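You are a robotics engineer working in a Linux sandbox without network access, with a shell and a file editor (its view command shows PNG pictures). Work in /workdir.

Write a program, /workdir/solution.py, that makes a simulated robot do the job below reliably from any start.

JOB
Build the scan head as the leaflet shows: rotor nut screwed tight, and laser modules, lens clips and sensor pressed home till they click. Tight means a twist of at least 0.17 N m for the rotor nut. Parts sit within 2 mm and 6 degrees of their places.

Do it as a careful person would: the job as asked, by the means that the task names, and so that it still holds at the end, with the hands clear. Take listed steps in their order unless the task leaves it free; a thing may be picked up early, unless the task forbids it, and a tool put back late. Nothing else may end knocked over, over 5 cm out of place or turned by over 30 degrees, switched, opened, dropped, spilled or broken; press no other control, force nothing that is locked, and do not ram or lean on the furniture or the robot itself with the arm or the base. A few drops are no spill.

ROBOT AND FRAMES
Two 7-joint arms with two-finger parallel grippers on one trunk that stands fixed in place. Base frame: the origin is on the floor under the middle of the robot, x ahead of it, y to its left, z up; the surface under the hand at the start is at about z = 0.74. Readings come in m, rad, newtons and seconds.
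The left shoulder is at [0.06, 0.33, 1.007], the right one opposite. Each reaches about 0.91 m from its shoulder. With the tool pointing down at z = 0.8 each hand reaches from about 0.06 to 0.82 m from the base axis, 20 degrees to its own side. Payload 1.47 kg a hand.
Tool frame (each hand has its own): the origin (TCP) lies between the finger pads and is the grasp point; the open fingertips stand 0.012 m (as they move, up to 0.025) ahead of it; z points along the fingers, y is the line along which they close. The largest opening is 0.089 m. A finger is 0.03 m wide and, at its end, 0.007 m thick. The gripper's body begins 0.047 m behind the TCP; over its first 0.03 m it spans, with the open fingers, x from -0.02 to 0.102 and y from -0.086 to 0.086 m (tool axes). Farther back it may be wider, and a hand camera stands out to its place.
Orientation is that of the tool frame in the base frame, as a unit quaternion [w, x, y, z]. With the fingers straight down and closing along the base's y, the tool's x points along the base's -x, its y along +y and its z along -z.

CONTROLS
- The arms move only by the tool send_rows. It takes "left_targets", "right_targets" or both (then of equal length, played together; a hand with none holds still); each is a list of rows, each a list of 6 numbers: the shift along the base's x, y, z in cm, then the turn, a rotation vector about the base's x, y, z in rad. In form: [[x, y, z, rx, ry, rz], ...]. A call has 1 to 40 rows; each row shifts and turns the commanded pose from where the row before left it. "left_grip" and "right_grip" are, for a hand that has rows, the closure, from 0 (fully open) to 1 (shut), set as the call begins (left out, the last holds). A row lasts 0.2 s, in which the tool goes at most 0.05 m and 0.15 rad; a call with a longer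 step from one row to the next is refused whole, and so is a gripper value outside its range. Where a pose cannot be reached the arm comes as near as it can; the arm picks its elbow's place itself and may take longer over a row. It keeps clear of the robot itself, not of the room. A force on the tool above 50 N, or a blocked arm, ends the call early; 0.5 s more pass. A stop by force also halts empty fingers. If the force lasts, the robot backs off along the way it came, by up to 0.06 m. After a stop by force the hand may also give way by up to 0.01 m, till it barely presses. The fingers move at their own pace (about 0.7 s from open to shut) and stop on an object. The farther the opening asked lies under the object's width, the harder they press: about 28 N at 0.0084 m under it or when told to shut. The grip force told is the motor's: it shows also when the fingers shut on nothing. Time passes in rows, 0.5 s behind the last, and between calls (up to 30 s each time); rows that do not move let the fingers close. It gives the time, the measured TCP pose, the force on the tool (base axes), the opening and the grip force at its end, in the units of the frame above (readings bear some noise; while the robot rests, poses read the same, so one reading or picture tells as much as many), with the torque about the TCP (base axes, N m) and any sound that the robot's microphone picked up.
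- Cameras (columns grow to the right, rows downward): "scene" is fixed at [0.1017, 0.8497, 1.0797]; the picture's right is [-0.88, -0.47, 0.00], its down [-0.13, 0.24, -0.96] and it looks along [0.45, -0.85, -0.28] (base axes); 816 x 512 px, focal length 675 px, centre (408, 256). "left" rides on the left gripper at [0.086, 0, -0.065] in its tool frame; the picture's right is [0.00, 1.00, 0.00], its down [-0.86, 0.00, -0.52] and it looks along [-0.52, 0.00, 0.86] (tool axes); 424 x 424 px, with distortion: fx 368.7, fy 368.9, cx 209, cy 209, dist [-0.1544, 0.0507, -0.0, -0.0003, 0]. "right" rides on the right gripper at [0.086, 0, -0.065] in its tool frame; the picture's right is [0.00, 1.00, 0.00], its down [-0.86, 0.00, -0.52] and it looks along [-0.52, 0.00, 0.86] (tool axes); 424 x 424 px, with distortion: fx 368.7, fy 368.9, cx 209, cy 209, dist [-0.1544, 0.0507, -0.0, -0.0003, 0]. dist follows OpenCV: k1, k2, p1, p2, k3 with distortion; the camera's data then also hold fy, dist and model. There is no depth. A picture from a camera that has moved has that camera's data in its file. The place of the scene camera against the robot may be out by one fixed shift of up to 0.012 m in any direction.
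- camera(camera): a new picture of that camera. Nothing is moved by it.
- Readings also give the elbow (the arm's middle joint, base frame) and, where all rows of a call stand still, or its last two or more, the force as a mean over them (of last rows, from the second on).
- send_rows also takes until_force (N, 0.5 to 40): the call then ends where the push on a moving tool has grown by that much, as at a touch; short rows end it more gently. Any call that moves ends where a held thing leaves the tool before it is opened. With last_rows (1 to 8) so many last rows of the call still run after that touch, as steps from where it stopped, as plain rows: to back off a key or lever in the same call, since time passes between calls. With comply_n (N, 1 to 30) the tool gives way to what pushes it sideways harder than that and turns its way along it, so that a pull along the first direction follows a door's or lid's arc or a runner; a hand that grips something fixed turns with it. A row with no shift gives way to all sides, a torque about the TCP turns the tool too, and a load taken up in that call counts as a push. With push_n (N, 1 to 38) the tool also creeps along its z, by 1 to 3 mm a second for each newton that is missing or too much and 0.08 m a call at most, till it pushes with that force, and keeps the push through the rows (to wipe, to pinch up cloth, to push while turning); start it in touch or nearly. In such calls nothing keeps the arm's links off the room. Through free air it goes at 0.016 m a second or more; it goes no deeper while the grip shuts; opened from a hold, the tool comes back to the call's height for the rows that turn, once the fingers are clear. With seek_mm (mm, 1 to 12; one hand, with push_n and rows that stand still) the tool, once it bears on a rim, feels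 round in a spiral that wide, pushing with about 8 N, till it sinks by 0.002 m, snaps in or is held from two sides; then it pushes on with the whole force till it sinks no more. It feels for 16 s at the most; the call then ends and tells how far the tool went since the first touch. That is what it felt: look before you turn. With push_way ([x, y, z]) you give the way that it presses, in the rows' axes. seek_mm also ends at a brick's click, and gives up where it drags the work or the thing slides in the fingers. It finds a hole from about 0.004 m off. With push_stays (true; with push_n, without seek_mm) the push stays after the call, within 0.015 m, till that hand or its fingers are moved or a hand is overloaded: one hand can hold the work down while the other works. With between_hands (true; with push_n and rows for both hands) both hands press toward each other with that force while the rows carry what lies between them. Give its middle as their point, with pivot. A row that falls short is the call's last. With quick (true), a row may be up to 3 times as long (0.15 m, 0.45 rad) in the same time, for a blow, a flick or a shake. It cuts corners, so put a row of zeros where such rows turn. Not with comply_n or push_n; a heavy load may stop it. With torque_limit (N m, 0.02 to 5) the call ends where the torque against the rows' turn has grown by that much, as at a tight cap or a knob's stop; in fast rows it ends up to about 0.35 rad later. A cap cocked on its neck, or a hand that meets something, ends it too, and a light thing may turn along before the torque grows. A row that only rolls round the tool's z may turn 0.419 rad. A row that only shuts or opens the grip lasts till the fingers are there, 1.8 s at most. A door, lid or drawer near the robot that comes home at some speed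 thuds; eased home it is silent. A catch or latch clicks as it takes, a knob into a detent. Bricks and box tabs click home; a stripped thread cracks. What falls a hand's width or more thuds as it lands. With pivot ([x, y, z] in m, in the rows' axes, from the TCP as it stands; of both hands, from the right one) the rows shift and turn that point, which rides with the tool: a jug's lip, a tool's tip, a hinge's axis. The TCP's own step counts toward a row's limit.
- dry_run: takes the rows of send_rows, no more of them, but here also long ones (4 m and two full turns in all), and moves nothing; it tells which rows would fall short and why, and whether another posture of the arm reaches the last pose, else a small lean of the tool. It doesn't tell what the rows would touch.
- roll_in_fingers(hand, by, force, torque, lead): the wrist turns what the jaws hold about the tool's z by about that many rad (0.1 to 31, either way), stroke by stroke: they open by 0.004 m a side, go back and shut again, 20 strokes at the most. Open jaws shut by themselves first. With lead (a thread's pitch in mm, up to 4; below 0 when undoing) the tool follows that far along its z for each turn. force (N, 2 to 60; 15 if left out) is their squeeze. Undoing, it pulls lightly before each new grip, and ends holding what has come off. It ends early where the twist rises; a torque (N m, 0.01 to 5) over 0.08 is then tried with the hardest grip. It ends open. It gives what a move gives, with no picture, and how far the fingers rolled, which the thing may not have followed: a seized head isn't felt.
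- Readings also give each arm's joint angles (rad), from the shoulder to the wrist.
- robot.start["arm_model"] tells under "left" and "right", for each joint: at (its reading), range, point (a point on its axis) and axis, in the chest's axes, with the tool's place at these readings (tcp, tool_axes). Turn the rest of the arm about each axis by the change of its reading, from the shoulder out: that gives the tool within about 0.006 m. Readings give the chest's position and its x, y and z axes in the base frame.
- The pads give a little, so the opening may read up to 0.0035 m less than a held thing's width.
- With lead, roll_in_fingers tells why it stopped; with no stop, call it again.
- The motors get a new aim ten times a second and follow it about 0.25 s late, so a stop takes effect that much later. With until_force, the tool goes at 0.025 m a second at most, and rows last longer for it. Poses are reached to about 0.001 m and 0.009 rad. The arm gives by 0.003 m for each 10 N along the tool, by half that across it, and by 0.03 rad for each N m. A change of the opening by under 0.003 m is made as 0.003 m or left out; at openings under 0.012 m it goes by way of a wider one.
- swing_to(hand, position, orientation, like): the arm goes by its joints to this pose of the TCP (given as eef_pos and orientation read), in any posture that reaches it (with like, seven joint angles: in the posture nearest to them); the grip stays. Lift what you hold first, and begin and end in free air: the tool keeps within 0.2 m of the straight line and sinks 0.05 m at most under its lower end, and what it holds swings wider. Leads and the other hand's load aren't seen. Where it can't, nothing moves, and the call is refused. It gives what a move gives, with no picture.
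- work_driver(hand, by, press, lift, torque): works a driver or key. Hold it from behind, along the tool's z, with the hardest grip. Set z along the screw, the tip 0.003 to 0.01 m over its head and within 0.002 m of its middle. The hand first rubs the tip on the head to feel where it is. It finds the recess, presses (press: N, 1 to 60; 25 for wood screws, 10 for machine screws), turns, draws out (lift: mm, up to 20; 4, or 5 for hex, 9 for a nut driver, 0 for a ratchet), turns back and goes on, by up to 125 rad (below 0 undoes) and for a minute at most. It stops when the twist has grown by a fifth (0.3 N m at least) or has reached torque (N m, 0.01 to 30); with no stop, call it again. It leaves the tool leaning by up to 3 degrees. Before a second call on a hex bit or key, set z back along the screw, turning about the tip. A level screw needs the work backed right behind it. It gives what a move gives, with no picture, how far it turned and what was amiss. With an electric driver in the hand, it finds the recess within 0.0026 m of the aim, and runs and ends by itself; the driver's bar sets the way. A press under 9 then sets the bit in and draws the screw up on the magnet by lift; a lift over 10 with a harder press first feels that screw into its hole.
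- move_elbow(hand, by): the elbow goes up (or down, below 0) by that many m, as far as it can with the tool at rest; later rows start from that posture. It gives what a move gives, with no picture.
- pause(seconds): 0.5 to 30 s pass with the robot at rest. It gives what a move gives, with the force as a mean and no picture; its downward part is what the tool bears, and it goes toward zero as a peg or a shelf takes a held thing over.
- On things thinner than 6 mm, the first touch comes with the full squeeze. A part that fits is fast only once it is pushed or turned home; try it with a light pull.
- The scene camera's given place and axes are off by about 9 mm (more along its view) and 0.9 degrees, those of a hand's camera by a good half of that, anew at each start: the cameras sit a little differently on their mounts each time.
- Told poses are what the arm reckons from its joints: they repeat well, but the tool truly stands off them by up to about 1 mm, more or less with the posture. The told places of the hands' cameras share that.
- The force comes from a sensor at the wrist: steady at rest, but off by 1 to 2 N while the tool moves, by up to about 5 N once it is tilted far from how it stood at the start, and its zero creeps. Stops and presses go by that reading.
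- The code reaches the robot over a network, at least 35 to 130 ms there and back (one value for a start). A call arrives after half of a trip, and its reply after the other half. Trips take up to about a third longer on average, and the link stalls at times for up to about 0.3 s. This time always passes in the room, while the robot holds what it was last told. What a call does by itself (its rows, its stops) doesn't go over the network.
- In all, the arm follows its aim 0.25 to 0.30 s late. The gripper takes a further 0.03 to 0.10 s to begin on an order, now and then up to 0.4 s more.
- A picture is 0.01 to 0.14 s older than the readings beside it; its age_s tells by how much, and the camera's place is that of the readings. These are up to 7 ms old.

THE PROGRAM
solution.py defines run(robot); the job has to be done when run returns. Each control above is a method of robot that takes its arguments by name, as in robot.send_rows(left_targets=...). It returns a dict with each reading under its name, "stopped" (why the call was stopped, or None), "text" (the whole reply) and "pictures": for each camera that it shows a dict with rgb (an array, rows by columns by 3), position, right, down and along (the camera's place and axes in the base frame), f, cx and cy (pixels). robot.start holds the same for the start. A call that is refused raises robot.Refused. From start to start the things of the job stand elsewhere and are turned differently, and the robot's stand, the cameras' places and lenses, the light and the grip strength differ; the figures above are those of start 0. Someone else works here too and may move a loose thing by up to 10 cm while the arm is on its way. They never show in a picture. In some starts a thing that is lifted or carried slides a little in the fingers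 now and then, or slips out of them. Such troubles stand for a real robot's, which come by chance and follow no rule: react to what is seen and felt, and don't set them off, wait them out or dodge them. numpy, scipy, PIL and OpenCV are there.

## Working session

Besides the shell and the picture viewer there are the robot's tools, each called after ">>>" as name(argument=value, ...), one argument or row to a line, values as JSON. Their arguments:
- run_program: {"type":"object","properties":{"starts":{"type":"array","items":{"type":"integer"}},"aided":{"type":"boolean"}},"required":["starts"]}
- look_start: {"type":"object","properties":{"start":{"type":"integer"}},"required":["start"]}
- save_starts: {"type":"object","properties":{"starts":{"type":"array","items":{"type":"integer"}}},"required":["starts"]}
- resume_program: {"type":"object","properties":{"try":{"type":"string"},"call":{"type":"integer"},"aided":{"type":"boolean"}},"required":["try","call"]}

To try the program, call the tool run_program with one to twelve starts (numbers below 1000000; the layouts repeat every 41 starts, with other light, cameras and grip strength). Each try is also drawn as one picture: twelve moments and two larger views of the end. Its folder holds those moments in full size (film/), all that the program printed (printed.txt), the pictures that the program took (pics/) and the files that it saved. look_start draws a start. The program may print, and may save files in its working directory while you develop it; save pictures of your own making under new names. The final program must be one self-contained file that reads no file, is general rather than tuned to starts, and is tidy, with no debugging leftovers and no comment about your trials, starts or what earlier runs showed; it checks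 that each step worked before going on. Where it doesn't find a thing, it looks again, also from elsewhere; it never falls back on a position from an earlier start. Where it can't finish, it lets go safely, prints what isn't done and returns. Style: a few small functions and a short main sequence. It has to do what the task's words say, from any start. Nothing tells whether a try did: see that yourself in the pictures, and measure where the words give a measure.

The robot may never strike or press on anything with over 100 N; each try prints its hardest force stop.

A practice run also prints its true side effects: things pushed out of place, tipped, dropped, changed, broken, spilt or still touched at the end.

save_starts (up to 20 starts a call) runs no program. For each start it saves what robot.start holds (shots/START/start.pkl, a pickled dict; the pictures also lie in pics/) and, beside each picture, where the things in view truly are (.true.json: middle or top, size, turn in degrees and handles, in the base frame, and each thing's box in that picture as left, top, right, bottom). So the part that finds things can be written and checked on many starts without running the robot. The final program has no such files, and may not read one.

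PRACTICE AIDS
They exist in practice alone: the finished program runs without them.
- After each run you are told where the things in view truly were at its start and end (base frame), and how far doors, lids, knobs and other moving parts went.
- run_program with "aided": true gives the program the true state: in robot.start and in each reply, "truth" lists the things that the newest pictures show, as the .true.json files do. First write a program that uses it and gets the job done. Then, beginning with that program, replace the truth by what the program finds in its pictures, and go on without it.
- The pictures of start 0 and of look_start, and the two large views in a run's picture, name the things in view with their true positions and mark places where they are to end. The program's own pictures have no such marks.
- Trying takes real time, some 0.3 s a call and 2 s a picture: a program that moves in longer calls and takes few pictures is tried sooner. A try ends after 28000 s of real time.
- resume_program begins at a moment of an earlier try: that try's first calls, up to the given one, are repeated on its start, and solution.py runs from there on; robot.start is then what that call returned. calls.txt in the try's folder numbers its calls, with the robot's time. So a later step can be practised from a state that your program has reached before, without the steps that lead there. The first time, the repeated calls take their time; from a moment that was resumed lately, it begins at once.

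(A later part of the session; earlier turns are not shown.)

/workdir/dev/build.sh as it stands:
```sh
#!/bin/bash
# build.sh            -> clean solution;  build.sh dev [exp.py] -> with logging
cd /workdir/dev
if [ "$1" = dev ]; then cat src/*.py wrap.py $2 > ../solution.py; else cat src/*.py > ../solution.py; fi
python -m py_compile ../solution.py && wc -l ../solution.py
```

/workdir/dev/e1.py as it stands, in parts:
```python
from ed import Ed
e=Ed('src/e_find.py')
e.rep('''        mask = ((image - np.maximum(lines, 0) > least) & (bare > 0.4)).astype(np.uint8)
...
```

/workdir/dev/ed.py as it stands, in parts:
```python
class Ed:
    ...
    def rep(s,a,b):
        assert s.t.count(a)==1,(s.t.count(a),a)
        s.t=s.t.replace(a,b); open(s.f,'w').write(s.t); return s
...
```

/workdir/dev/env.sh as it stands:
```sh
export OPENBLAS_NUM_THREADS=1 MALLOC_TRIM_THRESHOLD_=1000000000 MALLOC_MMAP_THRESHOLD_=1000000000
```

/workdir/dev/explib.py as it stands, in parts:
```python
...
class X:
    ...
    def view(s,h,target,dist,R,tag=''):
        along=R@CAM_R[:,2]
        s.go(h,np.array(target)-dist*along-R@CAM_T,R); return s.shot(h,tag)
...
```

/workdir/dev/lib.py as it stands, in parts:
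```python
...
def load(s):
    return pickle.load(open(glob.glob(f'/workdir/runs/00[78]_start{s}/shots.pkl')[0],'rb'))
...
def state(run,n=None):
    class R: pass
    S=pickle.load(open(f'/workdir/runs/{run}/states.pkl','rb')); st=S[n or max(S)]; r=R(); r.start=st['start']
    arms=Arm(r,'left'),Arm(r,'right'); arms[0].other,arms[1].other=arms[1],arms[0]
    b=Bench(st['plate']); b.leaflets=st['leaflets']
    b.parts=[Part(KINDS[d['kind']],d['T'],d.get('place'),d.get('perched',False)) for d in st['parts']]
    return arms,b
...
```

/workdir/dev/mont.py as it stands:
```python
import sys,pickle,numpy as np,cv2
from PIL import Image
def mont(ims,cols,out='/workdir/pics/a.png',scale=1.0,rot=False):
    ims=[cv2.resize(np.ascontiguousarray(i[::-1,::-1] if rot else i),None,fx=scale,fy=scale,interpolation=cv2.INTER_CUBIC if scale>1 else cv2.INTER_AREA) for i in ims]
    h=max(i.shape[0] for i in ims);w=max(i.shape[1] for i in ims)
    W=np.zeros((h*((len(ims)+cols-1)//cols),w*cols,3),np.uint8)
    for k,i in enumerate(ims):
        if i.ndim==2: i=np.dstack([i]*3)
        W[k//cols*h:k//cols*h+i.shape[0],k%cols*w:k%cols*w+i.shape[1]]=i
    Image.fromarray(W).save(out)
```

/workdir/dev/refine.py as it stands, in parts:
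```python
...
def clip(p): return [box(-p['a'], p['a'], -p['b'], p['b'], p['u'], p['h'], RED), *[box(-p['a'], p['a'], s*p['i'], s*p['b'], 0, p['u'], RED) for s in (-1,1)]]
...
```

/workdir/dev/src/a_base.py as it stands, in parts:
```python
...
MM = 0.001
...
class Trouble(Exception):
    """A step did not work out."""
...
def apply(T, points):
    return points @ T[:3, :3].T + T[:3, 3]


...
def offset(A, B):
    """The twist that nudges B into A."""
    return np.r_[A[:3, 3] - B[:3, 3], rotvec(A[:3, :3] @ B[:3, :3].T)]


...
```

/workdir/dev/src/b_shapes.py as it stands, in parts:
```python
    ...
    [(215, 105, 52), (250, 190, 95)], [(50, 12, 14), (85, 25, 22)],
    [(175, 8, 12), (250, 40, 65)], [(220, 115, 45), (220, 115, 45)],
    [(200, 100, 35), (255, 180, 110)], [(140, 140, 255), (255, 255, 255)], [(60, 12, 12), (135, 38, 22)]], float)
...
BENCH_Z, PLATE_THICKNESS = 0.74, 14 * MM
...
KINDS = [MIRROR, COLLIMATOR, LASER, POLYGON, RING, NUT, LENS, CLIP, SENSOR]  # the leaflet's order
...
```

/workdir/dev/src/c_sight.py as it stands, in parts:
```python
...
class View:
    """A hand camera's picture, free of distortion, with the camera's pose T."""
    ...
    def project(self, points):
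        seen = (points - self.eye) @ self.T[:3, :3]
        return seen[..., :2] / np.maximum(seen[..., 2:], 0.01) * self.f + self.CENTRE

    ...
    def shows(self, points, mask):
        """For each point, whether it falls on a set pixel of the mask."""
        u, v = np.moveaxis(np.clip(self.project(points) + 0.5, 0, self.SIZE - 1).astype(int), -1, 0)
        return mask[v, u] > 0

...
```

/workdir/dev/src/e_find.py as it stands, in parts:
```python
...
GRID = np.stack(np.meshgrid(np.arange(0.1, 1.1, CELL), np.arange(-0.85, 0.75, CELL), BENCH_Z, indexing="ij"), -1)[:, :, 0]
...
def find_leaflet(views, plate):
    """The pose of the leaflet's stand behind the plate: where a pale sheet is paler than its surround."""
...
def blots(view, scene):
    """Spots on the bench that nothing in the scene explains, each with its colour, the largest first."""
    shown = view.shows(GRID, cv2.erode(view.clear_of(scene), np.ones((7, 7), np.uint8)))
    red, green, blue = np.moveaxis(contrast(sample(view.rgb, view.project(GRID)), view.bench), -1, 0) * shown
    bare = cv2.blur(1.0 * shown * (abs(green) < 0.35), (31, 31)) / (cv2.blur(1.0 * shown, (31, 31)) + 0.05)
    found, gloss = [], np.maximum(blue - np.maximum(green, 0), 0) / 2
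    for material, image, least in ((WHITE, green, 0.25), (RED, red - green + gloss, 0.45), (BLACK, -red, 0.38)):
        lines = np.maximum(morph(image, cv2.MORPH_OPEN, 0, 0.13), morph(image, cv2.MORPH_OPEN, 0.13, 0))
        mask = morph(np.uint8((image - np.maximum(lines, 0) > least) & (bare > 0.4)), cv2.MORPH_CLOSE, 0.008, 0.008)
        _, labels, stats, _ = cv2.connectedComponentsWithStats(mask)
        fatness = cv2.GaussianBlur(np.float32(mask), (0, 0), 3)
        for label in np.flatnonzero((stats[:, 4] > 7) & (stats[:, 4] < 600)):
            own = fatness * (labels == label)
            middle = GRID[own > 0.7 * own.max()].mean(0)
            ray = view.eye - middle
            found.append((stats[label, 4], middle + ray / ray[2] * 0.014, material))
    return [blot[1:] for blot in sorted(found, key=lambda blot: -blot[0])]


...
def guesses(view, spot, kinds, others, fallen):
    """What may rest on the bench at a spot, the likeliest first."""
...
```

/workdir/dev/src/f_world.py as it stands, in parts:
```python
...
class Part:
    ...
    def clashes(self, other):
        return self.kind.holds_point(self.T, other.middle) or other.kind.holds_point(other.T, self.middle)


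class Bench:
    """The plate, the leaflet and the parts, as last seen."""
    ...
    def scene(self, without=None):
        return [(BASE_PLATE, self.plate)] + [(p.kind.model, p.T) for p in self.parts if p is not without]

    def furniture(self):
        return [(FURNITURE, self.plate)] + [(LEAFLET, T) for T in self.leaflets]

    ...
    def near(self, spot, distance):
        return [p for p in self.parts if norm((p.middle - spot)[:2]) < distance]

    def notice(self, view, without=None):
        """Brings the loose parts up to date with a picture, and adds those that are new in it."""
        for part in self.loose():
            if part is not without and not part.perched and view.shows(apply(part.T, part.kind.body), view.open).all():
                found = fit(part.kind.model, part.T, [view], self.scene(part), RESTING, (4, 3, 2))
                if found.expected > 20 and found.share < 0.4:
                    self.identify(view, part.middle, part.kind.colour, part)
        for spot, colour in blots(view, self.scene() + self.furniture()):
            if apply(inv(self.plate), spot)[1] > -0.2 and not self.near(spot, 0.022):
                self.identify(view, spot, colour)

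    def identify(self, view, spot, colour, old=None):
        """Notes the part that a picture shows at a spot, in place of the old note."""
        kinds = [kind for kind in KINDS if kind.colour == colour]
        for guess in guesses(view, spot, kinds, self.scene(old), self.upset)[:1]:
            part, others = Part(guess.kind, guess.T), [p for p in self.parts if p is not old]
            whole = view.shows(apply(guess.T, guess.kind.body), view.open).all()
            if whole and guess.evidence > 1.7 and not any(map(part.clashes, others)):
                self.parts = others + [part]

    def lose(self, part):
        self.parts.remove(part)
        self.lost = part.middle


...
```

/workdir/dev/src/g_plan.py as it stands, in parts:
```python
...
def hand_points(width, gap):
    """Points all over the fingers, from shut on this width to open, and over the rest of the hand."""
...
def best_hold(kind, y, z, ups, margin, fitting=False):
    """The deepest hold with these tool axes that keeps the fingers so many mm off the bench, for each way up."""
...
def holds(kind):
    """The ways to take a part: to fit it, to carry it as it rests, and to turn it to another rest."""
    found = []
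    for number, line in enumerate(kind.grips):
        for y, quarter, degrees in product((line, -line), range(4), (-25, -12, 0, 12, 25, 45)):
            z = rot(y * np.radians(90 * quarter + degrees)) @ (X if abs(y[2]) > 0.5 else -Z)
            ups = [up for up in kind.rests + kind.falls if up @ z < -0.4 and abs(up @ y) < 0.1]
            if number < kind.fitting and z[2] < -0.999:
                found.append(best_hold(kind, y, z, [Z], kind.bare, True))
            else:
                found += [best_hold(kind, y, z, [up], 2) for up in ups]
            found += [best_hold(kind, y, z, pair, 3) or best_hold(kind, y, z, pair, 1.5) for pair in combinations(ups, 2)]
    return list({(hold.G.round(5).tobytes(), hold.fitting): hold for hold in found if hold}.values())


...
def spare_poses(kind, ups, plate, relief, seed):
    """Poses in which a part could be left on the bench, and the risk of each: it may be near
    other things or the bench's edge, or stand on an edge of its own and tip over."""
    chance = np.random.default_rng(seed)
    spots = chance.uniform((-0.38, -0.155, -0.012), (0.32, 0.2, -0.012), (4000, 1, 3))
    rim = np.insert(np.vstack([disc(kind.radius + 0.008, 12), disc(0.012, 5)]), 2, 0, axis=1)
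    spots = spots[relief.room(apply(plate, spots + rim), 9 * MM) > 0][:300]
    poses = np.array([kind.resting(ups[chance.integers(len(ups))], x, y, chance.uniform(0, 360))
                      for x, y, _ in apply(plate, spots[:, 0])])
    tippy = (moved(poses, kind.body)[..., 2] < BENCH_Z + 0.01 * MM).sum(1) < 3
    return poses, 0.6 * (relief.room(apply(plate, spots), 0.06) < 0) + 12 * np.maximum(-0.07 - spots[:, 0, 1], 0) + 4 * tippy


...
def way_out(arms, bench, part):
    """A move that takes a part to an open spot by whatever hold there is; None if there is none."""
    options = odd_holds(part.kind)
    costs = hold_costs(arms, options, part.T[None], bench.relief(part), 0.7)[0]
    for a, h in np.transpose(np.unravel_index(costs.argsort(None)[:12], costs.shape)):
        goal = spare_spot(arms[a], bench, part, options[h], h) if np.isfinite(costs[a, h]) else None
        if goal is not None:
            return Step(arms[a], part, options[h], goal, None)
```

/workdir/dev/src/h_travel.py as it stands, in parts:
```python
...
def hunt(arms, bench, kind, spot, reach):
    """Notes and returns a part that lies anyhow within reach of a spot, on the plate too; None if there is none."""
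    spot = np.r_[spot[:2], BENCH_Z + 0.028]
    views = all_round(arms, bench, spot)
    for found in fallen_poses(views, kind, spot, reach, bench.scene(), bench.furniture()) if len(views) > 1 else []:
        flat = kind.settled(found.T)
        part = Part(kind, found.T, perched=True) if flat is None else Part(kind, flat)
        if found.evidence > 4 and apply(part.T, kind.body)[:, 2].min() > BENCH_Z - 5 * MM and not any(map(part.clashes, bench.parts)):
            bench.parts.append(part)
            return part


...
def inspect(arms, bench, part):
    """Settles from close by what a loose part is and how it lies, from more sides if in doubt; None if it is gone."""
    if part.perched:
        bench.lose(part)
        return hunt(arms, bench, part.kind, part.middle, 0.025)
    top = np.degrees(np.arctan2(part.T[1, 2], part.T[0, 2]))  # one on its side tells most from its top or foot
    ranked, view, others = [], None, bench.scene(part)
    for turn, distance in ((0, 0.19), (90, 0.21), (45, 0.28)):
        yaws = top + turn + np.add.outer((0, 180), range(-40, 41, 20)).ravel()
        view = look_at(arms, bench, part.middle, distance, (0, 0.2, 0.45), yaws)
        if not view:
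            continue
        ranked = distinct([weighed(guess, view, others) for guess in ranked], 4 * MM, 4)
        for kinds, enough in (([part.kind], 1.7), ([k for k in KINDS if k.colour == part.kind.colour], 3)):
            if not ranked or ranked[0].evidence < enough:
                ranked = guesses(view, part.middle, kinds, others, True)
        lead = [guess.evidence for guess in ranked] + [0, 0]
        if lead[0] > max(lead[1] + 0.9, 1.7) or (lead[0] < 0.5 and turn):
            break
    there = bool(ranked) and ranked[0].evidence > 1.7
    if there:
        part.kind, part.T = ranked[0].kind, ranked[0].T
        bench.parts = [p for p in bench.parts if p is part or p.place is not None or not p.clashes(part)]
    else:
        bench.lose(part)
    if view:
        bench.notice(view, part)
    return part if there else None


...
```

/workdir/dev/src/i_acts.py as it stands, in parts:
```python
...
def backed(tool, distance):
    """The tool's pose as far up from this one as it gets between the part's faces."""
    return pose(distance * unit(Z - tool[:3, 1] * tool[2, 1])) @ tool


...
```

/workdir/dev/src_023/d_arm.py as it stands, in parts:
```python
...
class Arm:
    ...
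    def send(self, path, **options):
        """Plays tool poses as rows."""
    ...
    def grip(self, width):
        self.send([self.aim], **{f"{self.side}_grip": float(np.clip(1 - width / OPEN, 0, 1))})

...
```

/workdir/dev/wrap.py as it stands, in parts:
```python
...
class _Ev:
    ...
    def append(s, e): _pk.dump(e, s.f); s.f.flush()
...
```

```bash
cd /workdir/dev; cat src/i_acts.py src/z_main.py; cat wrap.py x3.py
```

```text
# ---------------------------------------------------------------- handling parts

NUT_PITCH, NUT_THREAD, NUT_TWIST = 1.0, 6.5 * MM, 0.24  # mm a turn; how far it is screwed down; N m


def backed(tool, distance):
    """The tool's pose as far up from this one as it gets between the part's faces."""
    return pose(distance * unit(Z - tool[:3, 1] * tool[2, 1])) @ tool


def draw_back(arm, hold):
    arm.grip(hold.width + 2 * hold.gap)
    arm.move(backed(arm.aim, 0.04))


def pick(arm, bench, part, hold):
    """Takes a part, after a last look at it."""
    kind = part.kind
    arm.grip(hold.width + 2 * hold.gap)
    travel(arm, bench, backed(part.T @ hold.G, 0.035))
    found = fit(kind.model, part.T, [arm.look()], bench.scene(part), RESTING, (8, 5, 3, 2))
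    part.place, part.perched = None, True  # in doubt, till it is in the hand
    if found.share < 0.45 and found.expected > 10:
        raise Trouble(f"a {kind.name} doesn't lie as it seemed to")
    part.T = found.T
    stopped = arm.send([backed(part.T @ hold.G, height) for height in (0.028, 0)], until_force=5)
    if not stopped:
        arm.grip(0)
    if stopped or abs(arm.width - hold.width) > 2.5 * MM:
        arm.barred.append(arm.reading("joint angles"))
        draw_back(arm, hold)
        raise Trouble(f"the fingers missed a {kind.name}")
    T, part.perched = inv(arm.tool) @ part.T, False
    arm.load = Load(part, hold, pose([T[0, 3], inv(hold.G)[1, 3], T[2, 3]], hold.G[:3, :3].T))


def let_go(arm):
    load, arm.load = arm.load, None
    load.part.T = arm.tool @ load.T
    draw_back(arm, load.hold)


def lower(arm, goal, start, force):
    """Lowers the held part to a pose till it bears; returns how far above that pose it is."""
    path = [raised(goal, height) @ inv(arm.load.T) for height in np.arange(start, -0.0025, -0.002)]
    arm.send(path, until_force=force)
    return above(arm, goal)


def above(arm, goal):
    if arm.width < arm.load.hold.width - 3 * MM:
        raise Trouble(f"a {arm.load.part.kind.name} has slipped out")
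    return offset(arm.tool @ arm.load.T, goal)[2]


def set_down(arm, bench, goal):
    """Leaves the held part on the bench."""
    part = arm.load.part
    travel(arm, bench, raised(goal, 0.03) @ inv(arm.load.T))
    height = lower(arm, goal, 0.016, 3)
    if height > 0.011:
        bench.notice(arm.look(), part)
        raise Trouble("something is in the way on the bench")
    let_go(arm)
    part.T = raised(part.T, -height)


def line_up(arm, bench, place):
    """Brings the held part over its place. Returns the place as the camera sees it from there."""
    part = arm.load.part
    travel(arm, bench, raised(place, (part.kind.entry + 9) * MM) @ inv(arm.load.T))
    view = arm.look()
    others = bench.scene(part)[1:] + [(part.kind.model, view.tool @ arm.load.T)]
    return plate_seen(view, bench, others) @ inv(bench.plate) @ place


def screw(arm):
    """Turns the nut down till the wrist feels that it is tight; takes it off again if it doesn't get there."""
    start = arm.tool
    for _ in range(4):
        stopped = arm.call("roll_in_fingers", hand=arm.side, by=22, force=25, torque=NUT_TWIST, lead=NUT_PITCH)
        arm.aim = arm.tool
        if "torque asked" in (stopped or "") and offset(start, arm.tool)[2] > 0.4 * NUT_THREAD:
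            return
    for _ in range(3):
        if arm.width > arm.load.hold.width + 3 * MM:
            arm.call("roll_in_fingers", hand=arm.side, by=-31, force=40, lead=-NUT_PITCH)
            arm.aim = arm.tool
    raise Trouble("the rotor nut did not get tight")


def sink(arm, kind, rest):
    """Lowers the held part into its place by feel, and presses it till it clicks if it is to."""
    arm.heard = ""
    if lower(arm, rest, (kind.entry + 4) * MM - NUT_THREAD * (kind is NUT), 4) > 1.5 * MM or kind.clicks:
        arm.send([arm.aim], push_n=18 if kind.clicks else 8, seek_mm=3)
    if kind.clicks and "snap" not in arm.heard and above(arm, rest) < 6 * MM:
        arm.send([arm.aim] * 8, push_n=30)
    if "snap" not in arm.heard and (above(arm, rest) > 4.5 * MM or kind.clicks):
        raise Trouble(f"a {kind.name} did not go in")


def put_in(arm, bench, place, number):
    """Puts the held part into its place by sight and feel, lets go and checks it."""
    part, kind = arm.load.part, arm.load.part.kind
    seen = line_up(arm, bench, place)
    sink(arm, kind, raised(seen, NUT_THREAD * (kind is NUT)))
    if kind is NUT:
        screw(arm)
    let_go(arm)
    part.T, part.place = place, number
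    if not (kind.clicks or kind is NUT or sits_right(part, [arm.look()], bench, seen)):
        review([arm, arm.other], bench, [part])


def recover(arm, bench):
    """Leaves the hand empty after a step that went wrong, and finds what has slipped out of it."""
    part, bench.upset = arm.load.part, True
    for seed in range(4):
        part.T = arm.tool @ arm.load.T
        arm.grip(0)
        if arm.width < 2 * MM:
            let_go(arm)
            bench.lose(part)
            bench.jolted = [near for near in bench.near(bench.lost, 0.09) if near.kind in UNFASTENED]
            return hunt([arm, arm.other], bench, part.kind, bench.lost, 0.09)
        goal = spare_spot(arm, bench, part, arm.load.hold, seed)
        if goal is not None:
            with suppress(Trouble):
                return set_down(arm, bench, goal)
    arm.move(raised(arm.aim, BENCH_Z - part.middle[2]), until_force=3)
    let_go(arm)
    part.perched = True


# ---------------------------------------------------------------- the job

def next_part(arms, bench, turn):
    """The part to move next, freshly seen: one that has fallen on something, or else one that is due."""
    if bench.jolted and not any(part.perched for part in bench.parts):
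        review(arms, bench, [part for part in bench.jolted if part.place is not None])
        bench.jolted = []
    kind = bench.due()[0]
    if bench.surplus(kind) < 0:
        search(arms, bench, kind)
    parts = [part for part in bench.parts if part.perched] or sorted(
        bench.loose(kind), key=lambda part: norm(part.middle - bench.plate[:3, 3]) - part.T[2, 2])
    part = inspect(arms, bench, parts[turn % len(parts)])
    return part if part and (part.perched or part.kind is kind) else None


def carry_out(bench, step):
    pick(step.arm, bench, step.part, step.hold)
    if step.place is None:
        set_down(step.arm, bench, step.goal)
    else:
        put_in(step.arm, bench, step.goal, step.place)


def making_room(arms, bench, part):
    """Takes away the parts that hem another in and aren't fast, till there is a way out for it; returns that."""
    for other in sorted(bench.near(part.middle, part.kind.radius + 0.04), key=lambda p: norm(p.middle - part.middle))[1:]:
        if other in bench.parts and other.place is None:
            other = inspect(arms, bench, other)
        if other in bench.parts and (other.place is None or other.kind in UNFASTENED) and not way_out(arms, bench, part):
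            step = way_out(arms, bench, other)
            if step:
                carry_out(bench, step)
    return part in bench.parts and way_out(arms, bench, part)


def advance(arms, bench, turn):
    """Makes one move: a part goes into its place, or onto the bench for a better hold."""
    part = next_part(arms, bench, turn)
    if not part:
        return
    step = (not part.perched and next_step(arms, bench, part)) or way_out(arms, bench, part) or making_room(arms, bench, part)
    if not step:
        for arm in arms:
            arm.barred.clear()
        raise Trouble(f"there is no way to take a {part.kind.name}")
    carry_out(bench, step)


def install(arms, bench):
    """Gets one more part into its place, trying again where a move goes wrong."""
    due, setbacks = len(bench.due()), 0
    for _ in range(30):
        try:
            advance(arms, bench, setbacks // 2)
        except Trouble:
            setbacks += 1
            for arm in arms:
                if arm.load:
                    recover(arm, bench)
        if len(bench.due()) < due:
            for arm in arms:
                arm.barred.clear()
            return
    raise Lost(f"a {bench.due()[0].name} could not be put in")


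def run(robot):
    arms = left, right = Arm(robot, "left"), Arm(robot, "right")
    left.other, right.other, bench = right, left, None
    try:
        bench = Bench(first_sight(arms))
        survey(arms, bench)
        while bench.due():
            install(arms, bench)
    except (Lost, Trouble) as reason:
        print(f"Stopped: {reason}. Not put in:", ", ".join(kind.name for kind in (bench.due() if bench else KINDS)))
    for arm in arms if bench else []:
        with suppress(Trouble):
            park(arm, bench)


# ================================================================ DEV ONLY
import pickle as _pk, time as _tm, traceback as _tb, os as _os
np.set_printoptions(precision=2, suppress=True, linewidth=200)
_LOG = open('log.txt', 'w');  _T0 = _tm.time(); _C0 = _tm.process_time()
class _Ev:
    f = open('events.pkl', 'wb')
    def append(s, e): _pk.dump(e, s.f); s.f.flush()
_EV = _Ev()
class _S: n = 0; depth = 0; bench = None; arms = None; clock = 0; truth = None; pic = None
def log(*a): print(' ' * _S.depth, *a, file=_LOG, flush=True)
def _mm(A, B):
    o = offset(A, B); return np.r_[o[:3] * 1e3, np.degrees(o[3:])]
class _Proxy:
    def __init__(s, r): s.r = r; s.start = r.start; s.Refused = r.Refused
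    def __getattr__(s, name):
        def call(**k):
            try: r = getattr(s.r, name)(**k)
            except s.r.Refused as e:
                _S.n += 1; _EV.append(dict(n=_S.n, call='refused')); log(f'#{_S.n} {name} REFUSED {e}', {a: np.round(b, 3).tolist() if a != 'hand' else b for a, b in k.items()}, 'from', [a.reading('joint angles') for a in _S.arms or () if a.side == k.get('hand')]); raise
            _S.n += 1; side = k.get('hand') or k.get('camera') or ('left' if 'left_targets' in k else 'right')
            if name == 'camera':
                _S.pic = _S.n; _EV.append(dict(n=_S.n, call=name, side=side, pic=dict(r['pictures'][side]), truth=r.get('truth'), arm=[dict(width=a.width, correction=a.correction) for a in _S.arms or () if a.side == side]))
                if r.get('truth') is not None: _S.truth = r['truth']
                return r
            if name == 'dry_run': return r
            _S.clock = r.get('clock', _S.clock)
            _EV.append(dict(n=_S.n, call=name, side=side, args=k, reply={a: b for a, b in r.items() if a not in ('pictures',)}))
            extra = {a: b for a, b in k.items() if not a.endswith('targets') and a not in ('hand', 'position', 'orientation', 'like')}
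            tail = [l for l in r['text'].split('\n') if l.strip() and not l.startswith(('left_', 'right_', 'clock', 'chest', 'truth', 'stopped', 'left joints', 'right joints'))]
            extra = {a: round(b, 2) if isinstance(b, float) else b for a, b in extra.items()}
            if name != 'swing_to' and (extra or tail) or r['stopped']:
                log(f"#{_S.n} {name[:4]} {side[0]} {len(k.get(side + '_targets', []))} {extra or ''} t={_S.clock:.0f} p={np.array(r[side + '_eef_pos']) * 1e3} F={np.array(r[side + '_contact_force'])} M={np.array(r[side + '_wrist_torque'])} w={r[side + '_width'] * 1e3:.1f}",
                    f"STOP {r['stopped'].split(': ', 1)[-1].split('; the commanded')[0]}" if r['stopped'] else '', ' | '.join(tail)[:500])
            return r
        return call
def _trace(name, after=None):
    f = globals()[name]
    def g(*a, **k):
        what = [x.kind.name if isinstance(x, Part) else x.name if isinstance(x, Kind) else x.side if isinstance(x, Arm) else None for x in a]
        log(f'> {name} {[w for w in what if w]} n={_S.n} real={_tm.time() - _T0:.0f} cpu={_tm.process_time() - _C0:.0f}'); _S.depth += 1
        try:
            r = f(*a, **k)
            if after: after(r, *a, **k)
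            return r
        except Trouble as e:
            log('TROUBLE', name, e); raise
        finally: _S.depth -= 1
    globals()[name] = g
_fit = fit
def fit(model, T, views, others, *a, **k):
    r = _fit(model, T, views, others, *a, **k)
    import sys
    caller = sys._getframe(1).f_code.co_name
    if caller not in ('<listcomp>', 'fallen_poses', 'guesses', 'notice', '<genexpr>', 'weighed'):
        kind = next((K for K in KINDS if K.model is model), None); true = ''
        if kind and _S.truth:
            c = apply(T, kind.middle); t = min(_S.truth, key=lambda t: norm(c - t['centre']))
            if norm(c - t['centre']) < 0.03: true = f"truth-prior={(t['centre'] - c) * 1e3} tilt={t['tilt']} yaw={t['yaw']}"
        log(f'fit[{caller}] pic#{_S.pic} share={r.share:.2f}/{r.expected} moved={_mm(r.T, T)} {true}')
        names = {id(K.model): K.name for K in KINDS}; names[id(BASE_PLATE)] = 'plate'
        _EV.append(dict(n=_S.n, call='fit', caller=caller, pic=_S.pic, model=names[id(model)], T0=T, T=r.T, doubt=r.doubt, share=r.share, cam=views[-1].T, told=views[-1].told,
                        width=views[-1].dev_width, others=[(names[id(m)], P) for m, P in others], args=a))
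    return r
_vi = View.__init__
def _vinit(s, picture, width, correction): _vi(s, picture, width, correction); s.dev_width = width
View.__init__ = _vinit
def _state():
    b = _S.bench
    return dict(n=_S.n, plate=b.plate, leaflets=b.leaflets, parts=[{**vars(p), 'kind': KINDS.index(p.kind)} for p in b.parts], start=_S.start,
                arms=[dict(correction=a.correction, parked=a.parked, aim=a.aim, reply={k: v for k, v in a.reply.items() if k != 'pictures'}) for a in _S.arms])
_STATES = {}
def _keep(*a, **k):
    _STATES[_S.n] = _state(); log('state kept at call', _S.n)
def _restore(robot, path, n):
    st = _pk.load(open(path, 'rb'))[n]; robot.start = st['start']; _S.start = st['start']; _S.n = n
    arms = Arm(robot, 'left'), Arm(robot, 'right'); arms[0].other, arms[1].other = arms[1], arms[0]
    for a, d in zip(arms, st['arms']): vars(a).update(d)
    b = Bench(st['plate']); b.leaflets = st['leaflets']
    for d in st['parts']:
        p = Part(KINDS[d['kind']], d['T']); vars(p).update({k: v for k, v in d.items() if k not in ('kind', 'evidence')}); b.parts.append(p)
    _S.arms, _S.bench = arms, b
    return arms, b
_survey = survey
def survey(arms, bench):
    _S.arms, _S.bench = arms, bench; _survey(arms, bench); log('found', [len(bench.loose(k)) for k in KINDS]); _keep()
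def _step(r, arms, bench, part):
    if not r: return log('step None')
    lean = lambda T: round(np.degrees(np.arccos(-(T @ r.hold.G)[2, 2].clip(-1))))
    log('step', r and (r.arm.side, 'lean', lean(part.T), lean(r.goal), 'w', float(r.hold.width), 'place', r.place, round(float(r.hold.cost), 2), f'at {part.middle * 1e3} up {part.T[2, :3]} to {r.goal[:3, 3] * 1e3}'))
for _n in ('inspect', 'pick', 'put_in', 'set_down', 'search', 'screw', 'review', 'making_room', 'recover', 'drag'):
    if _n in globals(): _trace(_n)
_trace('install', _keep); _trace('next_step', _step); _trace('way_out', _step)
def _hunted(r, arms, bench, kind, spot, reach):
    t = r and _S.truth and min(_S.truth, key=lambda t: norm(r.middle - t['centre']))
    log('HUNT', kind.name, reach, r and (r.middle * 1e3, r.T[2, :3], r.perched), t and ((r.middle - t['centre']) * 1e3, t['tilt']))
_trace('hunt', _hunted)
_fp = fallen_poses
def fallen_poses(*a):
    r = _fp(*a); log(f'fallen views={len(a[0])} ev={r[0].evidence:.1f} {r[1].evidence:.1f} share={r[0].share:.2f}'); return r
_sr = sits_right
def sits_right(*a):
    r = _sr(*a)
    if not r: log('NOTRIGHT', a[0].kind.name, len(a[1]))
    return r
_line_up = line_up
def line_up(arm, bench, place):
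    r = _line_up(arm, bench, place); c = apply(arm.tool @ arm.load.T, arm.load.part.kind.middle)
    t = _S.truth and min(_S.truth, key=lambda t: norm(c - t['centre']))
    if t and norm(c - t['centre']) < 0.02: log('SLIDE', arm.load.part.kind.name, 'tool frame', (t['centre'] - c) @ arm.tool[:3, :3] * 1e3, 'tilt', t['tilt'])
    return r
_lose = Bench.lose
def _dlose(s, part): log('LOSE', part.kind.name, part.middle * 1e3); _lose(s, part)
Bench.lose = _dlose
_run = run
def run(robot):
    robot = _Proxy(robot); _S.start = {k: v for k, v in robot.start.items() if k not in ('pictures', 'truth')}
    try:
        globals().get('experiment', _run)(robot)
    except Exception:
        log(_tb.format_exc()[-700:]); print(_tb.format_exc()[-100:])
    finally:
        log(f'END n={_S.n} t={_S.clock} real={_tm.time() - _T0:.0f} cpu={_tm.process_time() - _C0:.0f}')
        if _S.bench: print('seated', [sum(p.kind is k and p.place is not None for p in _S.bench.parts) for k in KINDS], 'real', round(_tm.time() - _T0))
        _pk.dump(_STATES, open('states.pkl', 'wb'))
_swing = Arm.swing
_rng = None
_left = {}
def _dropping(arm, goal, joints):
    global _rng
    _rng = _rng or np.random.default_rng(int(_S.bench.plate[0, 3] * 1e7) if _S.bench else 0)
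    stopped = _swing(arm, goal, joints)
    if arm.load and not stopped:
        kind = arm.load.part.kind; early = KINDS.index(kind) < 3
        if _rng.random() < (0.07 if early else 0.3) and _left.setdefault(kind, 1):
            _left[kind] -= 1
            log('INJECT drop', kind.name, (arm.tool @ arm.load.T)[:3, 3] * 1e3)
            way = np.r_[_rng.normal(0, .005, 2), 0]
            arm.send([pose(way * k) @ arm.aim for k in (1, 2)], **{arm.side + '_grip': float(max(0, 1 - (arm.width + .012) / OPEN))})
            return 'injected drop'
    return stopped
Arm.swing = _dropping
```

```bash
cd /workdir/dev; . ./env.sh; cp -r src src_024; cat > /tmp/e.py <<'EOF'
from ed import Ed
Ed('src/b_shapes.py').rep('(250, 40, 65)', '(245, 35, 60)')
Ed('src/e_find.py').rep('''            middle = GRID[own > 0.7 * own.max()].mean(0)
            ray = view.eye - middle
            found.append((stats[label, 4], middle + ray / ray[2] * 0.014, material))
''', '''            fattest, middle = GRID[own > 0.7 * own.max()].mean(0), GRID[labels == label].mean(0)
            for spot in [fattest, middle][:1 + (norm(middle - fattest) > 0.01)]:
                ray = view.eye - spot
                found.append((stats[label, 4], spot + ray / ray[2] * 0.014, material))
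''')
e = Ed('src/f_world.py')
e.rep('''            if apply(inv(self.plate), spot)[1] > -0.2 and not self.near(spot, 0.022):
''', '''            if self.covers(spot) and not self.near(spot, 0.022):
''')
e.rep('''    def notice(self, view''', '''    def covers(self, spot):
        """Whether a spot is over this bench, rather than past its front edge or with the work beside it."""
        x, y, _ = apply(inv(self.plate), spot)
        return -0.44 < x < 0.5 and y > -0.2

    def admits(self, part, old=None):
        """Whether a part can be where it seems to be."""
        return (self.covers(part.middle) and apply(part.T, part.kind.body)[:, 2].min() > BENCH_Z - 5 * MM
                and not any(part.clashes(other) for other in self.parts if other is not old))

    def notice(self, view''')
e.rep('''            part, others = Part(guess.kind, guess.T), [p for p in self.parts if p is not old]
            whole = view.shows(apply(guess.T, guess.kind.body), view.open).all()
            if whole and guess.evidence > 1.7 and not any(map(part.clashes, others)):
                self.parts = others + [part]
''', '''            part = Part(guess.kind, guess.T)
            if view.shows(apply(part.T, part.kind.body), view.open).all() and guess.evidence > 1.7 and self.admits(part, old):
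                self.parts = [p for p in self.parts if p is not old] + [part]
''')
e = Ed('src/h_travel.py')
e.rep('''        if found.evidence > 4 and apply(part.T, kind.body)[:, 2].min() > BENCH_Z - 5 * MM and not any(map(part.clashes, bench.parts)):
''', '''        if found.evidence > 4 and bench.admits(part):
''')
e.rep('''        bench.lose(part)
        return hunt(arms, bench, part.kind, part.middle, 0.025)
''', '''        bench.lose(part)
        part = hunt(arms, bench, part.kind, part.middle, 0.025)
        if not part or part.perched:
            return part
''')
e.rep('''    there = bool(ranked) and ranked[0].evidence > 1.7
''', '''    there = bool(ranked) and ranked[0].evidence > 1.7 and bench.covers(ranked[0].T[:3, 3])
''')
e = Ed('src/g_plan.py')
e.rep('''best_hold(kind, y, z, pair, 3) or best_hold(kind, y, z, pair, 1.5) for pair''', '''best_hold(kind, y, z, pair, 1.5) for pair''')
e.rep('(-0.38, -0.155, -0.012)', '(-0.34, -0.155, -0.012)')
e.rep('''    for a, h in np.transpose(np.unravel_index(costs.argsort(None)[:12], costs.shape)):
''', '''    fingertips = np.array([apply(part.T @ hold.G, hand_points(hold.width, hold.gap)[0])[:, 2].min() for hold in options])
    costs += 3 * (fingertips < apply(part.T, part.kind.body)[:, 2].min() + MM)  # it couldn't be set down so
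    for a, h in np.transpose(np.unravel_index(costs.argsort(None)[:12], costs.shape)):
''')
e = Ed('src/i_acts.py')
e.rep('''    part.place, part.perched = None, True  # in doubt, till it is in the hand
    if found.share < 0.45 and found.expected > 10:
        raise Trouble(f"a {kind.name} doesn't lie as it seemed to")
    part.T = found.T
    stopped = arm.send([backed(part.T @ hold.G, height) for height in (0.028, 0)], until_force=5)
    if not stopped:
        arm.grip(0)
    if stopped or abs(arm.width - hold.width) > 2.5 * MM:
''', '''    doubted, part.place, part.perched = part.perched, None, True  # in doubt, till it is in the hand
    if found.share > 0.45:
        part.T = found.T
    elif found.expected > 10 and not doubted:
        raise Trouble(f"a {kind.name} doesn't lie as it seemed to")
    arm.send([backed(part.T @ hold.G, height) for height in (0.028, 0)], until_force=5)
    if offset(arm.tool, part.T @ hold.G)[2] < 3 * MM:
        arm.grip(0)
    if abs(arm.width - hold.width) > 2.5 * MM:
''')
e = Ed('src/z_main.py')
e.rep('''norm(part.middle - bench.plate[:3, 3]) - part.T[2, 2])''', '''norm(part.middle - bench.plate[:3, 3]) - part.T[2, :3] @ (0, 0.5, 1))''')
EOF
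python /tmp/e.py && ./build.sh dev x3.py; cat lib.py t7.py t34.py
```

```text
import glob,pickle,time,sys,os
exec(''.join(open(f).read() for f in sorted(glob.glob('/workdir/dev/src/[a-y]_*.py'))))
from mont import mont
np.set_printoptions(precision=2,suppress=True,linewidth=180)
def load(s):
    return pickle.load(open(glob.glob(f'/workdir/runs/00[78]_start{s}/shots.pkl')[0],'rb'))
def draw(v,scene,z=2,win=None,colour=(0,255,255)):
    im=cv2.resize(np.clip(v.rgb,0,255).astype('u1'),None,fx=z,fy=z,interpolation=cv2.INTER_CUBIC)
    for i,(m,T) in enumerate(scene):
        P=apply(T,v.edges(m,T,scene[:i]+scene[i+1:])[0])
        for u in (v.project(P)+0.5)*z-0.5: cv2.circle(im,tuple(np.round(u*16).astype(int)),10,colour,-1,cv2.LINE_AA,4)
    if win is not None:
        c=v.project(np.array(win[0])); r=win[1]; im=cv2.getRectSubPix(im,(2*r*z,2*r*z),tuple(map(float,np.round(c*z))))
    return im
def crop(v,model,T,others=(),r=0.034,px=260,dots=True):
    c=v.project(apply(T,model.corners.mean(0))); rp=r*v.f/norm(T[:3,3]-v.eye); z=px/2/rp
    M=np.array([[z,0,px/2-z*c[0]],[0,z,px/2-z*c[1]]]); im=cv2.warpAffine(np.clip(v.rgb,0,255).astype('u1'),M,(px,px),flags=cv2.INTER_CUBIC)
    if dots:
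        E=v.edges(model,T,list(others)); _,d,cl=v.match(T,E,2)
        for u,ok in zip(v.project(apply(T,E[0]))@M[:,:2].T+M[:,2],cl*(abs(d)<1)): cv2.circle(im,tuple(np.round(u*16).astype(int).tolist()),18,(0,255,0) if ok>0.6 else (255,255,255) if ok>0.2 else (0,80,255),-1,cv2.LINE_AA,4)
    return im
MODELS={K.name:K.model for K in KINDS}; MODELS['plate']=BASE_PLATE; KIND={K.name:K for K in KINDS}
def events(run):
    d=glob.glob(f'/workdir/runs/{run:03d}_*' if isinstance(run,int) else f'/workdir/runs/{run}')[0]; f=open(d+'/events.pkl','rb'); E=[]
    try:
        while True: E.append(pickle.load(f))
    except (EOFError,pickle.UnpicklingError): pass
    return E[0] if isinstance(E[0],list) else E
def view_of(E,f):
    p=next(e for e in E if e['call']=='camera' and e['n']==f['pic'])['pic']
    v=View(p,f['width'],inv(f['told'])@f['cam']); return v,[(MODELS[n],T) for n,T in f['others']]
def mm(A,B):
    o=offset(A,B); return np.r_[o[:3]*1e3,np.degrees(o[3:])]
def pic_view(E,n):
    e=next(e for e in E if e['call']=='camera' and e['n']==n); a=e['arm'][0]
    return View(e['pic'],a['width'],a['correction']), e['truth']
def truth_of(tr,name): return [t for t in tr if name in t['name']]
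def state(run,n=None):
    class R: pass
    S=pickle.load(open(f'/workdir/runs/{run}/states.pkl','rb')); st=S[n or max(S)]; r=R(); r.start=st['start']
    arms=Arm(r,'left'),Arm(r,'right'); arms[0].other,arms[1].other=arms[1],arms[0]
    b=Bench(st['plate']); b.leaflets=st['leaflets']
    b.parts=[Part(KINDS[d['kind']],d['T'],d.get('place'),d.get('perched',False)) for d in st['parts']]
    return arms,b
def topview(b,win=(0.25,0.9,-0.5,0.55),z=1.4):
    r=b.relief(); im=cv2.applyColorMap((np.clip((r.maps[0]-BENCH_Z)/0.06,0,1)**0.6*255).astype('u1'),cv2.COLORMAP_VIRIDIS)[...,::-1]
    (u0,v0),(u1,v1)=r.cells(np.array([win[::2],win[1::2]])); im=np.ascontiguousarray(im[v0:v1,u0:u1].transpose(1,0,2)[::-1,::-1]); return cv2.resize(im,None,fx=z,fy=z,interpolation=cv2.INTER_NEAREST)
exec(open('lib.py').read())
cal=pickle.load(open('cal.pkl','rb'))
for s in map(int,sys.argv[1:]):
    _,S=load(s); truth={}
    for p in S:
        for t in p['truth']: truth[(t['name'].replace('beam sensor','sensor'),*np.round(t['centre'],2))]=t
    V=[View(p,p['width'],cal[s,p['hand']][0]) for p in S if p['tag']=='survey']; B=Bench(cal[s,'left'][1]); t0=time.time()
    B.leaflets=[find_leaflet([V[i] for i in (1,2,5,6)],B.plate)]
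    for v in V: B.notice(v)
    tr=[(k[0],t) for k,t in truth.items() if k[0] in [K.name for K in KINDS]]
    miss=[(n,np.round(apply(inv(B.plate),np.array(t['centre']))[:2],2).tolist()) for n,t in tr if not any(p.kind.name==n and norm(p.middle[:2]-t['centre'][:2])<0.008 for p in B.parts)]
    print(s,[len(B.loose(k)) for k in KINDS],'miss',miss,'minev',round(0),round(time.time()-t0),flush=True)
    pickle.dump((B.plate,B.leaflets,[(KINDS.index(p.kind),p.T) for p in B.parts]),open(f'/workdir/dev/bench{s}.pkl','wb'))
# survey regression on recorded runs
from lib import *
def load_survey(run):
    f=f'/workdir/dev/cache/{run}.pkl'
    if not os.path.exists(f):
        E=events(run); S=pickle.load(open(f'/workdir/runs/{run}/states.pkl','rb')); st=S[min(S)]
        fitted={e['pic'] for e in E if e['call']=='fit' and e['n']<=st['n'] and e['model']=='plate'}
        cams=[e for e in E if e['call']=='camera' and e['n']<=st['n'] and e['n'] not in fitted and e['arm']]
        tr={}
        for e in E:
            if e['call']=='camera' and e['n']<=st['n']:
                for t in e['truth'] or (): tr[(t['name'],)+tuple(np.round(t['centre'],2))]=t
        pickle.dump((cams,st,list(tr.values())),open(f,'wb'))
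    return pickle.load(open(f,'rb'))
if __name__=='__main__':
  os.makedirs('cache',exist_ok=True)
  runs=[r for r in sorted(os.listdir('/workdir/runs')) if r[:3]>='021' and os.path.exists(f'/workdir/runs/{r}/states.pkl')]
  for run in runs[int(sys.argv[1])::2]:
    cams,st,tr=load_survey(run); b=Bench(st['plate']); b.leaflets=st['leaflets']; t=time.time()
    for e in cams: b.notice(View(e['pic'],e['arm'][0]['width'],e['arm'][0]['correction']))
    s=[(k.name,b.surplus(k)) for k in KINDS if b.surplus(k)]
    odd=[(p.kind.name,(apply(inv(b.plate),p.middle)[:2]*1e3).round().tolist()) for p in b.parts if b.surplus(p.kind)>0 and tr and not any(norm(p.middle-x['centre'])<.006 and x['name'][-6:]==p.kind.name[-6:] for x in tr)]
    print(run,len(cams),s,odd,round(time.time()-t),flush=True)Traceback (most recent call last):
  File "/tmp/e.py", line 1, in <module>
    from ed import Ed
ModuleNotFoundError: No module named 'ed'
```

```bash
cd /workdir/dev; . ./env.sh; sed -i 's/if offset(arm.tool, part.T @ hold.G)\[2\] < 3 \* MM:/if norm(offset(arm.tool, part.T @ hold.G)[:3]) < 3.5 * MM:/' /tmp/e.py; PYTHONPATH=. python /tmp/e.py && ./build.sh dev x3.py; (python t7.py 0 1 2 3 4 5 6 7 8 9 10 11 > o0.txt 2>&1 &) ; python t34.py 0 > o1.txt 2>&1; cat o0.txt o1.txt
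```

```text
1626 ../solution.py
0 [4, 4, 4, 1, 1, 1, 1, 2, 1] miss [] minev 0 14
1 [4, 4, 4, 1, 1, 1, 1, 2, 1] miss [] minev 0 16
2 [4, 4, 4, 1, 1, 1, 1, 2, 1] miss [] minev 0 14
3 [4, 4, 4, 1, 1, 1, 1, 2, 1] miss [] minev 0 14
4 [4, 3, 4, 1, 1, 1, 1, 2, 1] miss [('collimator lens', [-0.3, -0.14])] minev 0 14
5 [4, 4, 4, 1, 1, 1, 1, 2, 1] miss [] minev 0 12
6 [4, 4, 4, 1, 1, 1, 1, 2, 1] miss [] minev 0 11
7 [4, 4, 4, 1, 1, 1, 1, 2, 1] miss [] minev 0 13
8 [4, 4, 4, 1, 1, 1, 1, 2, 1] miss [] minev 0 13
9 [4, 4, 4, 1, 1, 1, 1, 2, 1] miss [] minev 0 19
10 [4, 4, 4, 1, 1, 1, 1, 2, 1] miss [] minev 0 23
11 [4, 4, 4, 1, 1, 1, 1, 2, 1] miss [] minev 0 20
021_start3 8 [] [] 19
021_start5 8 [] [] 14
021_start7 8 [] [] 11
022_start10 8 [] [] 13
022_start12 8 [] [] 13
022_start14 8 [('collimator lens', 1)] [('collimator lens', [13.0, 171.0])] 12
023_start15 8 [] [] 12
023_start17 8 [] [] 16
023_start19 8 [] [] 18
024_start21 8 [] [] 21
024_start23 8 [] [] 21
024_start25 8 [] [] 23
```

```bash
cd /workdir/dev; . ./env.sh; cat > t39.py <<'EOF'
exec(open('lib.py').read())
cal=pickle.load(open('cal.pkl','rb'))
s=4
_,S=load(s)
V=[View(p,p['width'],cal[s,p['hand']][0]) for p in S if p['tag']=='survey']; B=Bench(cal[s,'left'][1])
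B.leaflets=[find_leaflet([V[i] for i in (1,2,5,6)],B.plate)]
spot=apply(B.plate,np.array([-0.3,-0.14,0.002]))
ims=[]
for i,v in enumerate(V):
    if v.shows(spot,v.valid):
        bl=[(np.round((b-spot)*1e3),c) for b,c in blots(v,B.scene()+B.furniture()) if norm(b-spot)<.05]
        print(i,v.shows(spot,v.open),bl)
        for b,c in bl:
            for g in guesses(v,spot+b*1e-3,[k for k in KINDS if k.colour==c],B.scene(),False)[:2]: print('   ',g.kind.name,round(g.evidence,2),(apply(g.T,g.kind.middle)-spot)*1e3,v.shows(apply(g.T,g.kind.body),v.open).all())
        im=np.clip(v.rgb,0,255).astype('u1').copy(); cv2.circle(im,tuple(v.project(spot).astype(int).tolist()),30,(0,255,0),1); ims.append(im)
    B.notice(v)
mont(ims,3)
EOF
python t39.py
```

```text
0 True [(array([ 0., -2., -2.]), 3), (array([ 9., 47., -2.]), 2)]
    collimator lens 1.6 [3.61 4.56 0.46] True
    collimator lens 1.5 [-1.18 -2.    0.47] True
    beam mirror 4.14 [11.51 44.44  1.45] True
    beam mirror 1.26 [ 8.52 36.39  1.46] True
2 False []
3 False []
```

View /workdir/pics/a.png

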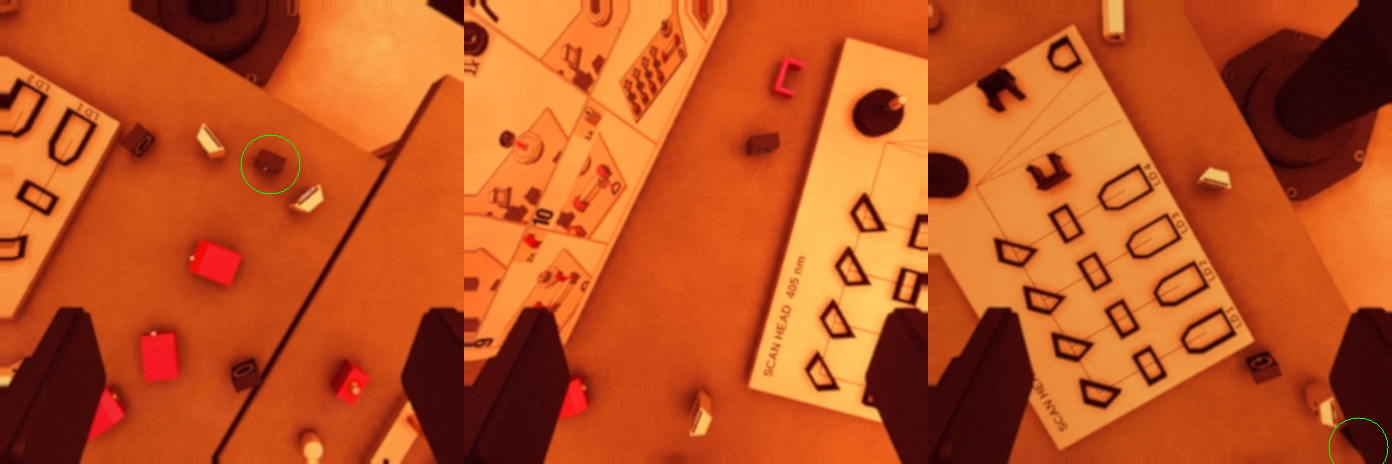

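```bash
cd /workdir/dev; . ./env.sh; cat > t40.py <<'EOF'
from lib import *
for run in sys.argv[1:]:
    arms,b=state(run)
    done=[p for p in b.parts if p.place is not None]
    for kind in KINDS:
        # everything before it is seated; it sits in its own place
        b.parts=[Part(k,b.plate@s,i) for k in KINDS[:KINDS.index(kind)+1] for i,s in enumerate(k.seats)]
        out=[]
        for p in [p for p in b.parts if p.kind is kind]:
            t=time.time(); st=way_out(arms,b,p)
            out.append(st and (st.arm.side[0],round(st.hold.cost,2),round(np.degrees(np.arccos(-(p.T@st.hold.G)[2,2].clip(-1)))),round(time.time()-t,1)))
        print(run,kind.name,out,flush=True)
EOF
python t40.py 024_start26 024_start21
```

```text
024_start26 beam mirror [('l', 0.0, 0, 2.3), ('l', 0.0, 0, 1.3), ('l', 0.0, 0, 1.3), ('r', 0.0, 0, 1.2)]
024_start26 collimator lens [('l', 0.0, 0, 2.5), ('l', 0.0, 0, 1.6), ('r', 0.0, 0, 1.7), ('r', 0.0, 0, 1.6)]
024_start26 laser module [('l', 0.0, 0, 2.8), ('l', 0.0, 0, 1.5), ('l', 0.0, 0, 1.5), ('r', 0.0, 0, 1.5)]
024_start26 polygon mirror [('r', 0.5, 0, 5.4)]
024_start26 clamp ring [('r', 1.12, 0, 7.3)]
024_start26 rotor nut [('r', 0.0, 0, 4.2)]
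024_start26 long scan lens [('r', 0.0, 0, 2.3)]
024_start26 lens clip [('r', 1.12, 15, 1.6), ('r', 1.12, 15, 0.5)]
024_start26 sensor [('r', 0.0, 0, 2.2)]
024_start21 beam mirror [('l', 0.0, 0, 1.4), ('r', 0.0, 0, 1.4), ('r', 0.0, 0, 1.4), ('r', 0.0, 0, 1.4)]
024_start21 collimator lens [('r', 0.0, 0, 1.4), ('r', 0.0, 0, 1.4), ('r', 0.0, 0, 1.4), ('r', 0.0, 0, 1.4)]
024_start21 laser module [('r', 0.0, 0, 1.3), ('r', 0.0, 0, 1.3), ('l', 0.0, 0, 1.3), ('r', 0.0, 0, 1.3)]
024_start21 polygon mirror [('r', 0.5, 0, 2.4)]
024_start21 clamp ring [('r', 1.12, 0, 2.3)]
024_start21 rotor nut [('r', 0.0, 0, 3.0)]
024_start21 long scan lens [('r', 0.0, 0, 1.2)]
024_start21 lens clip [('r', 1.12, 15, 0.9), ('r', 1.12, 0, 0.9)]
024_start21 sensor [('r', 0.0, 0, 1.4)]
```

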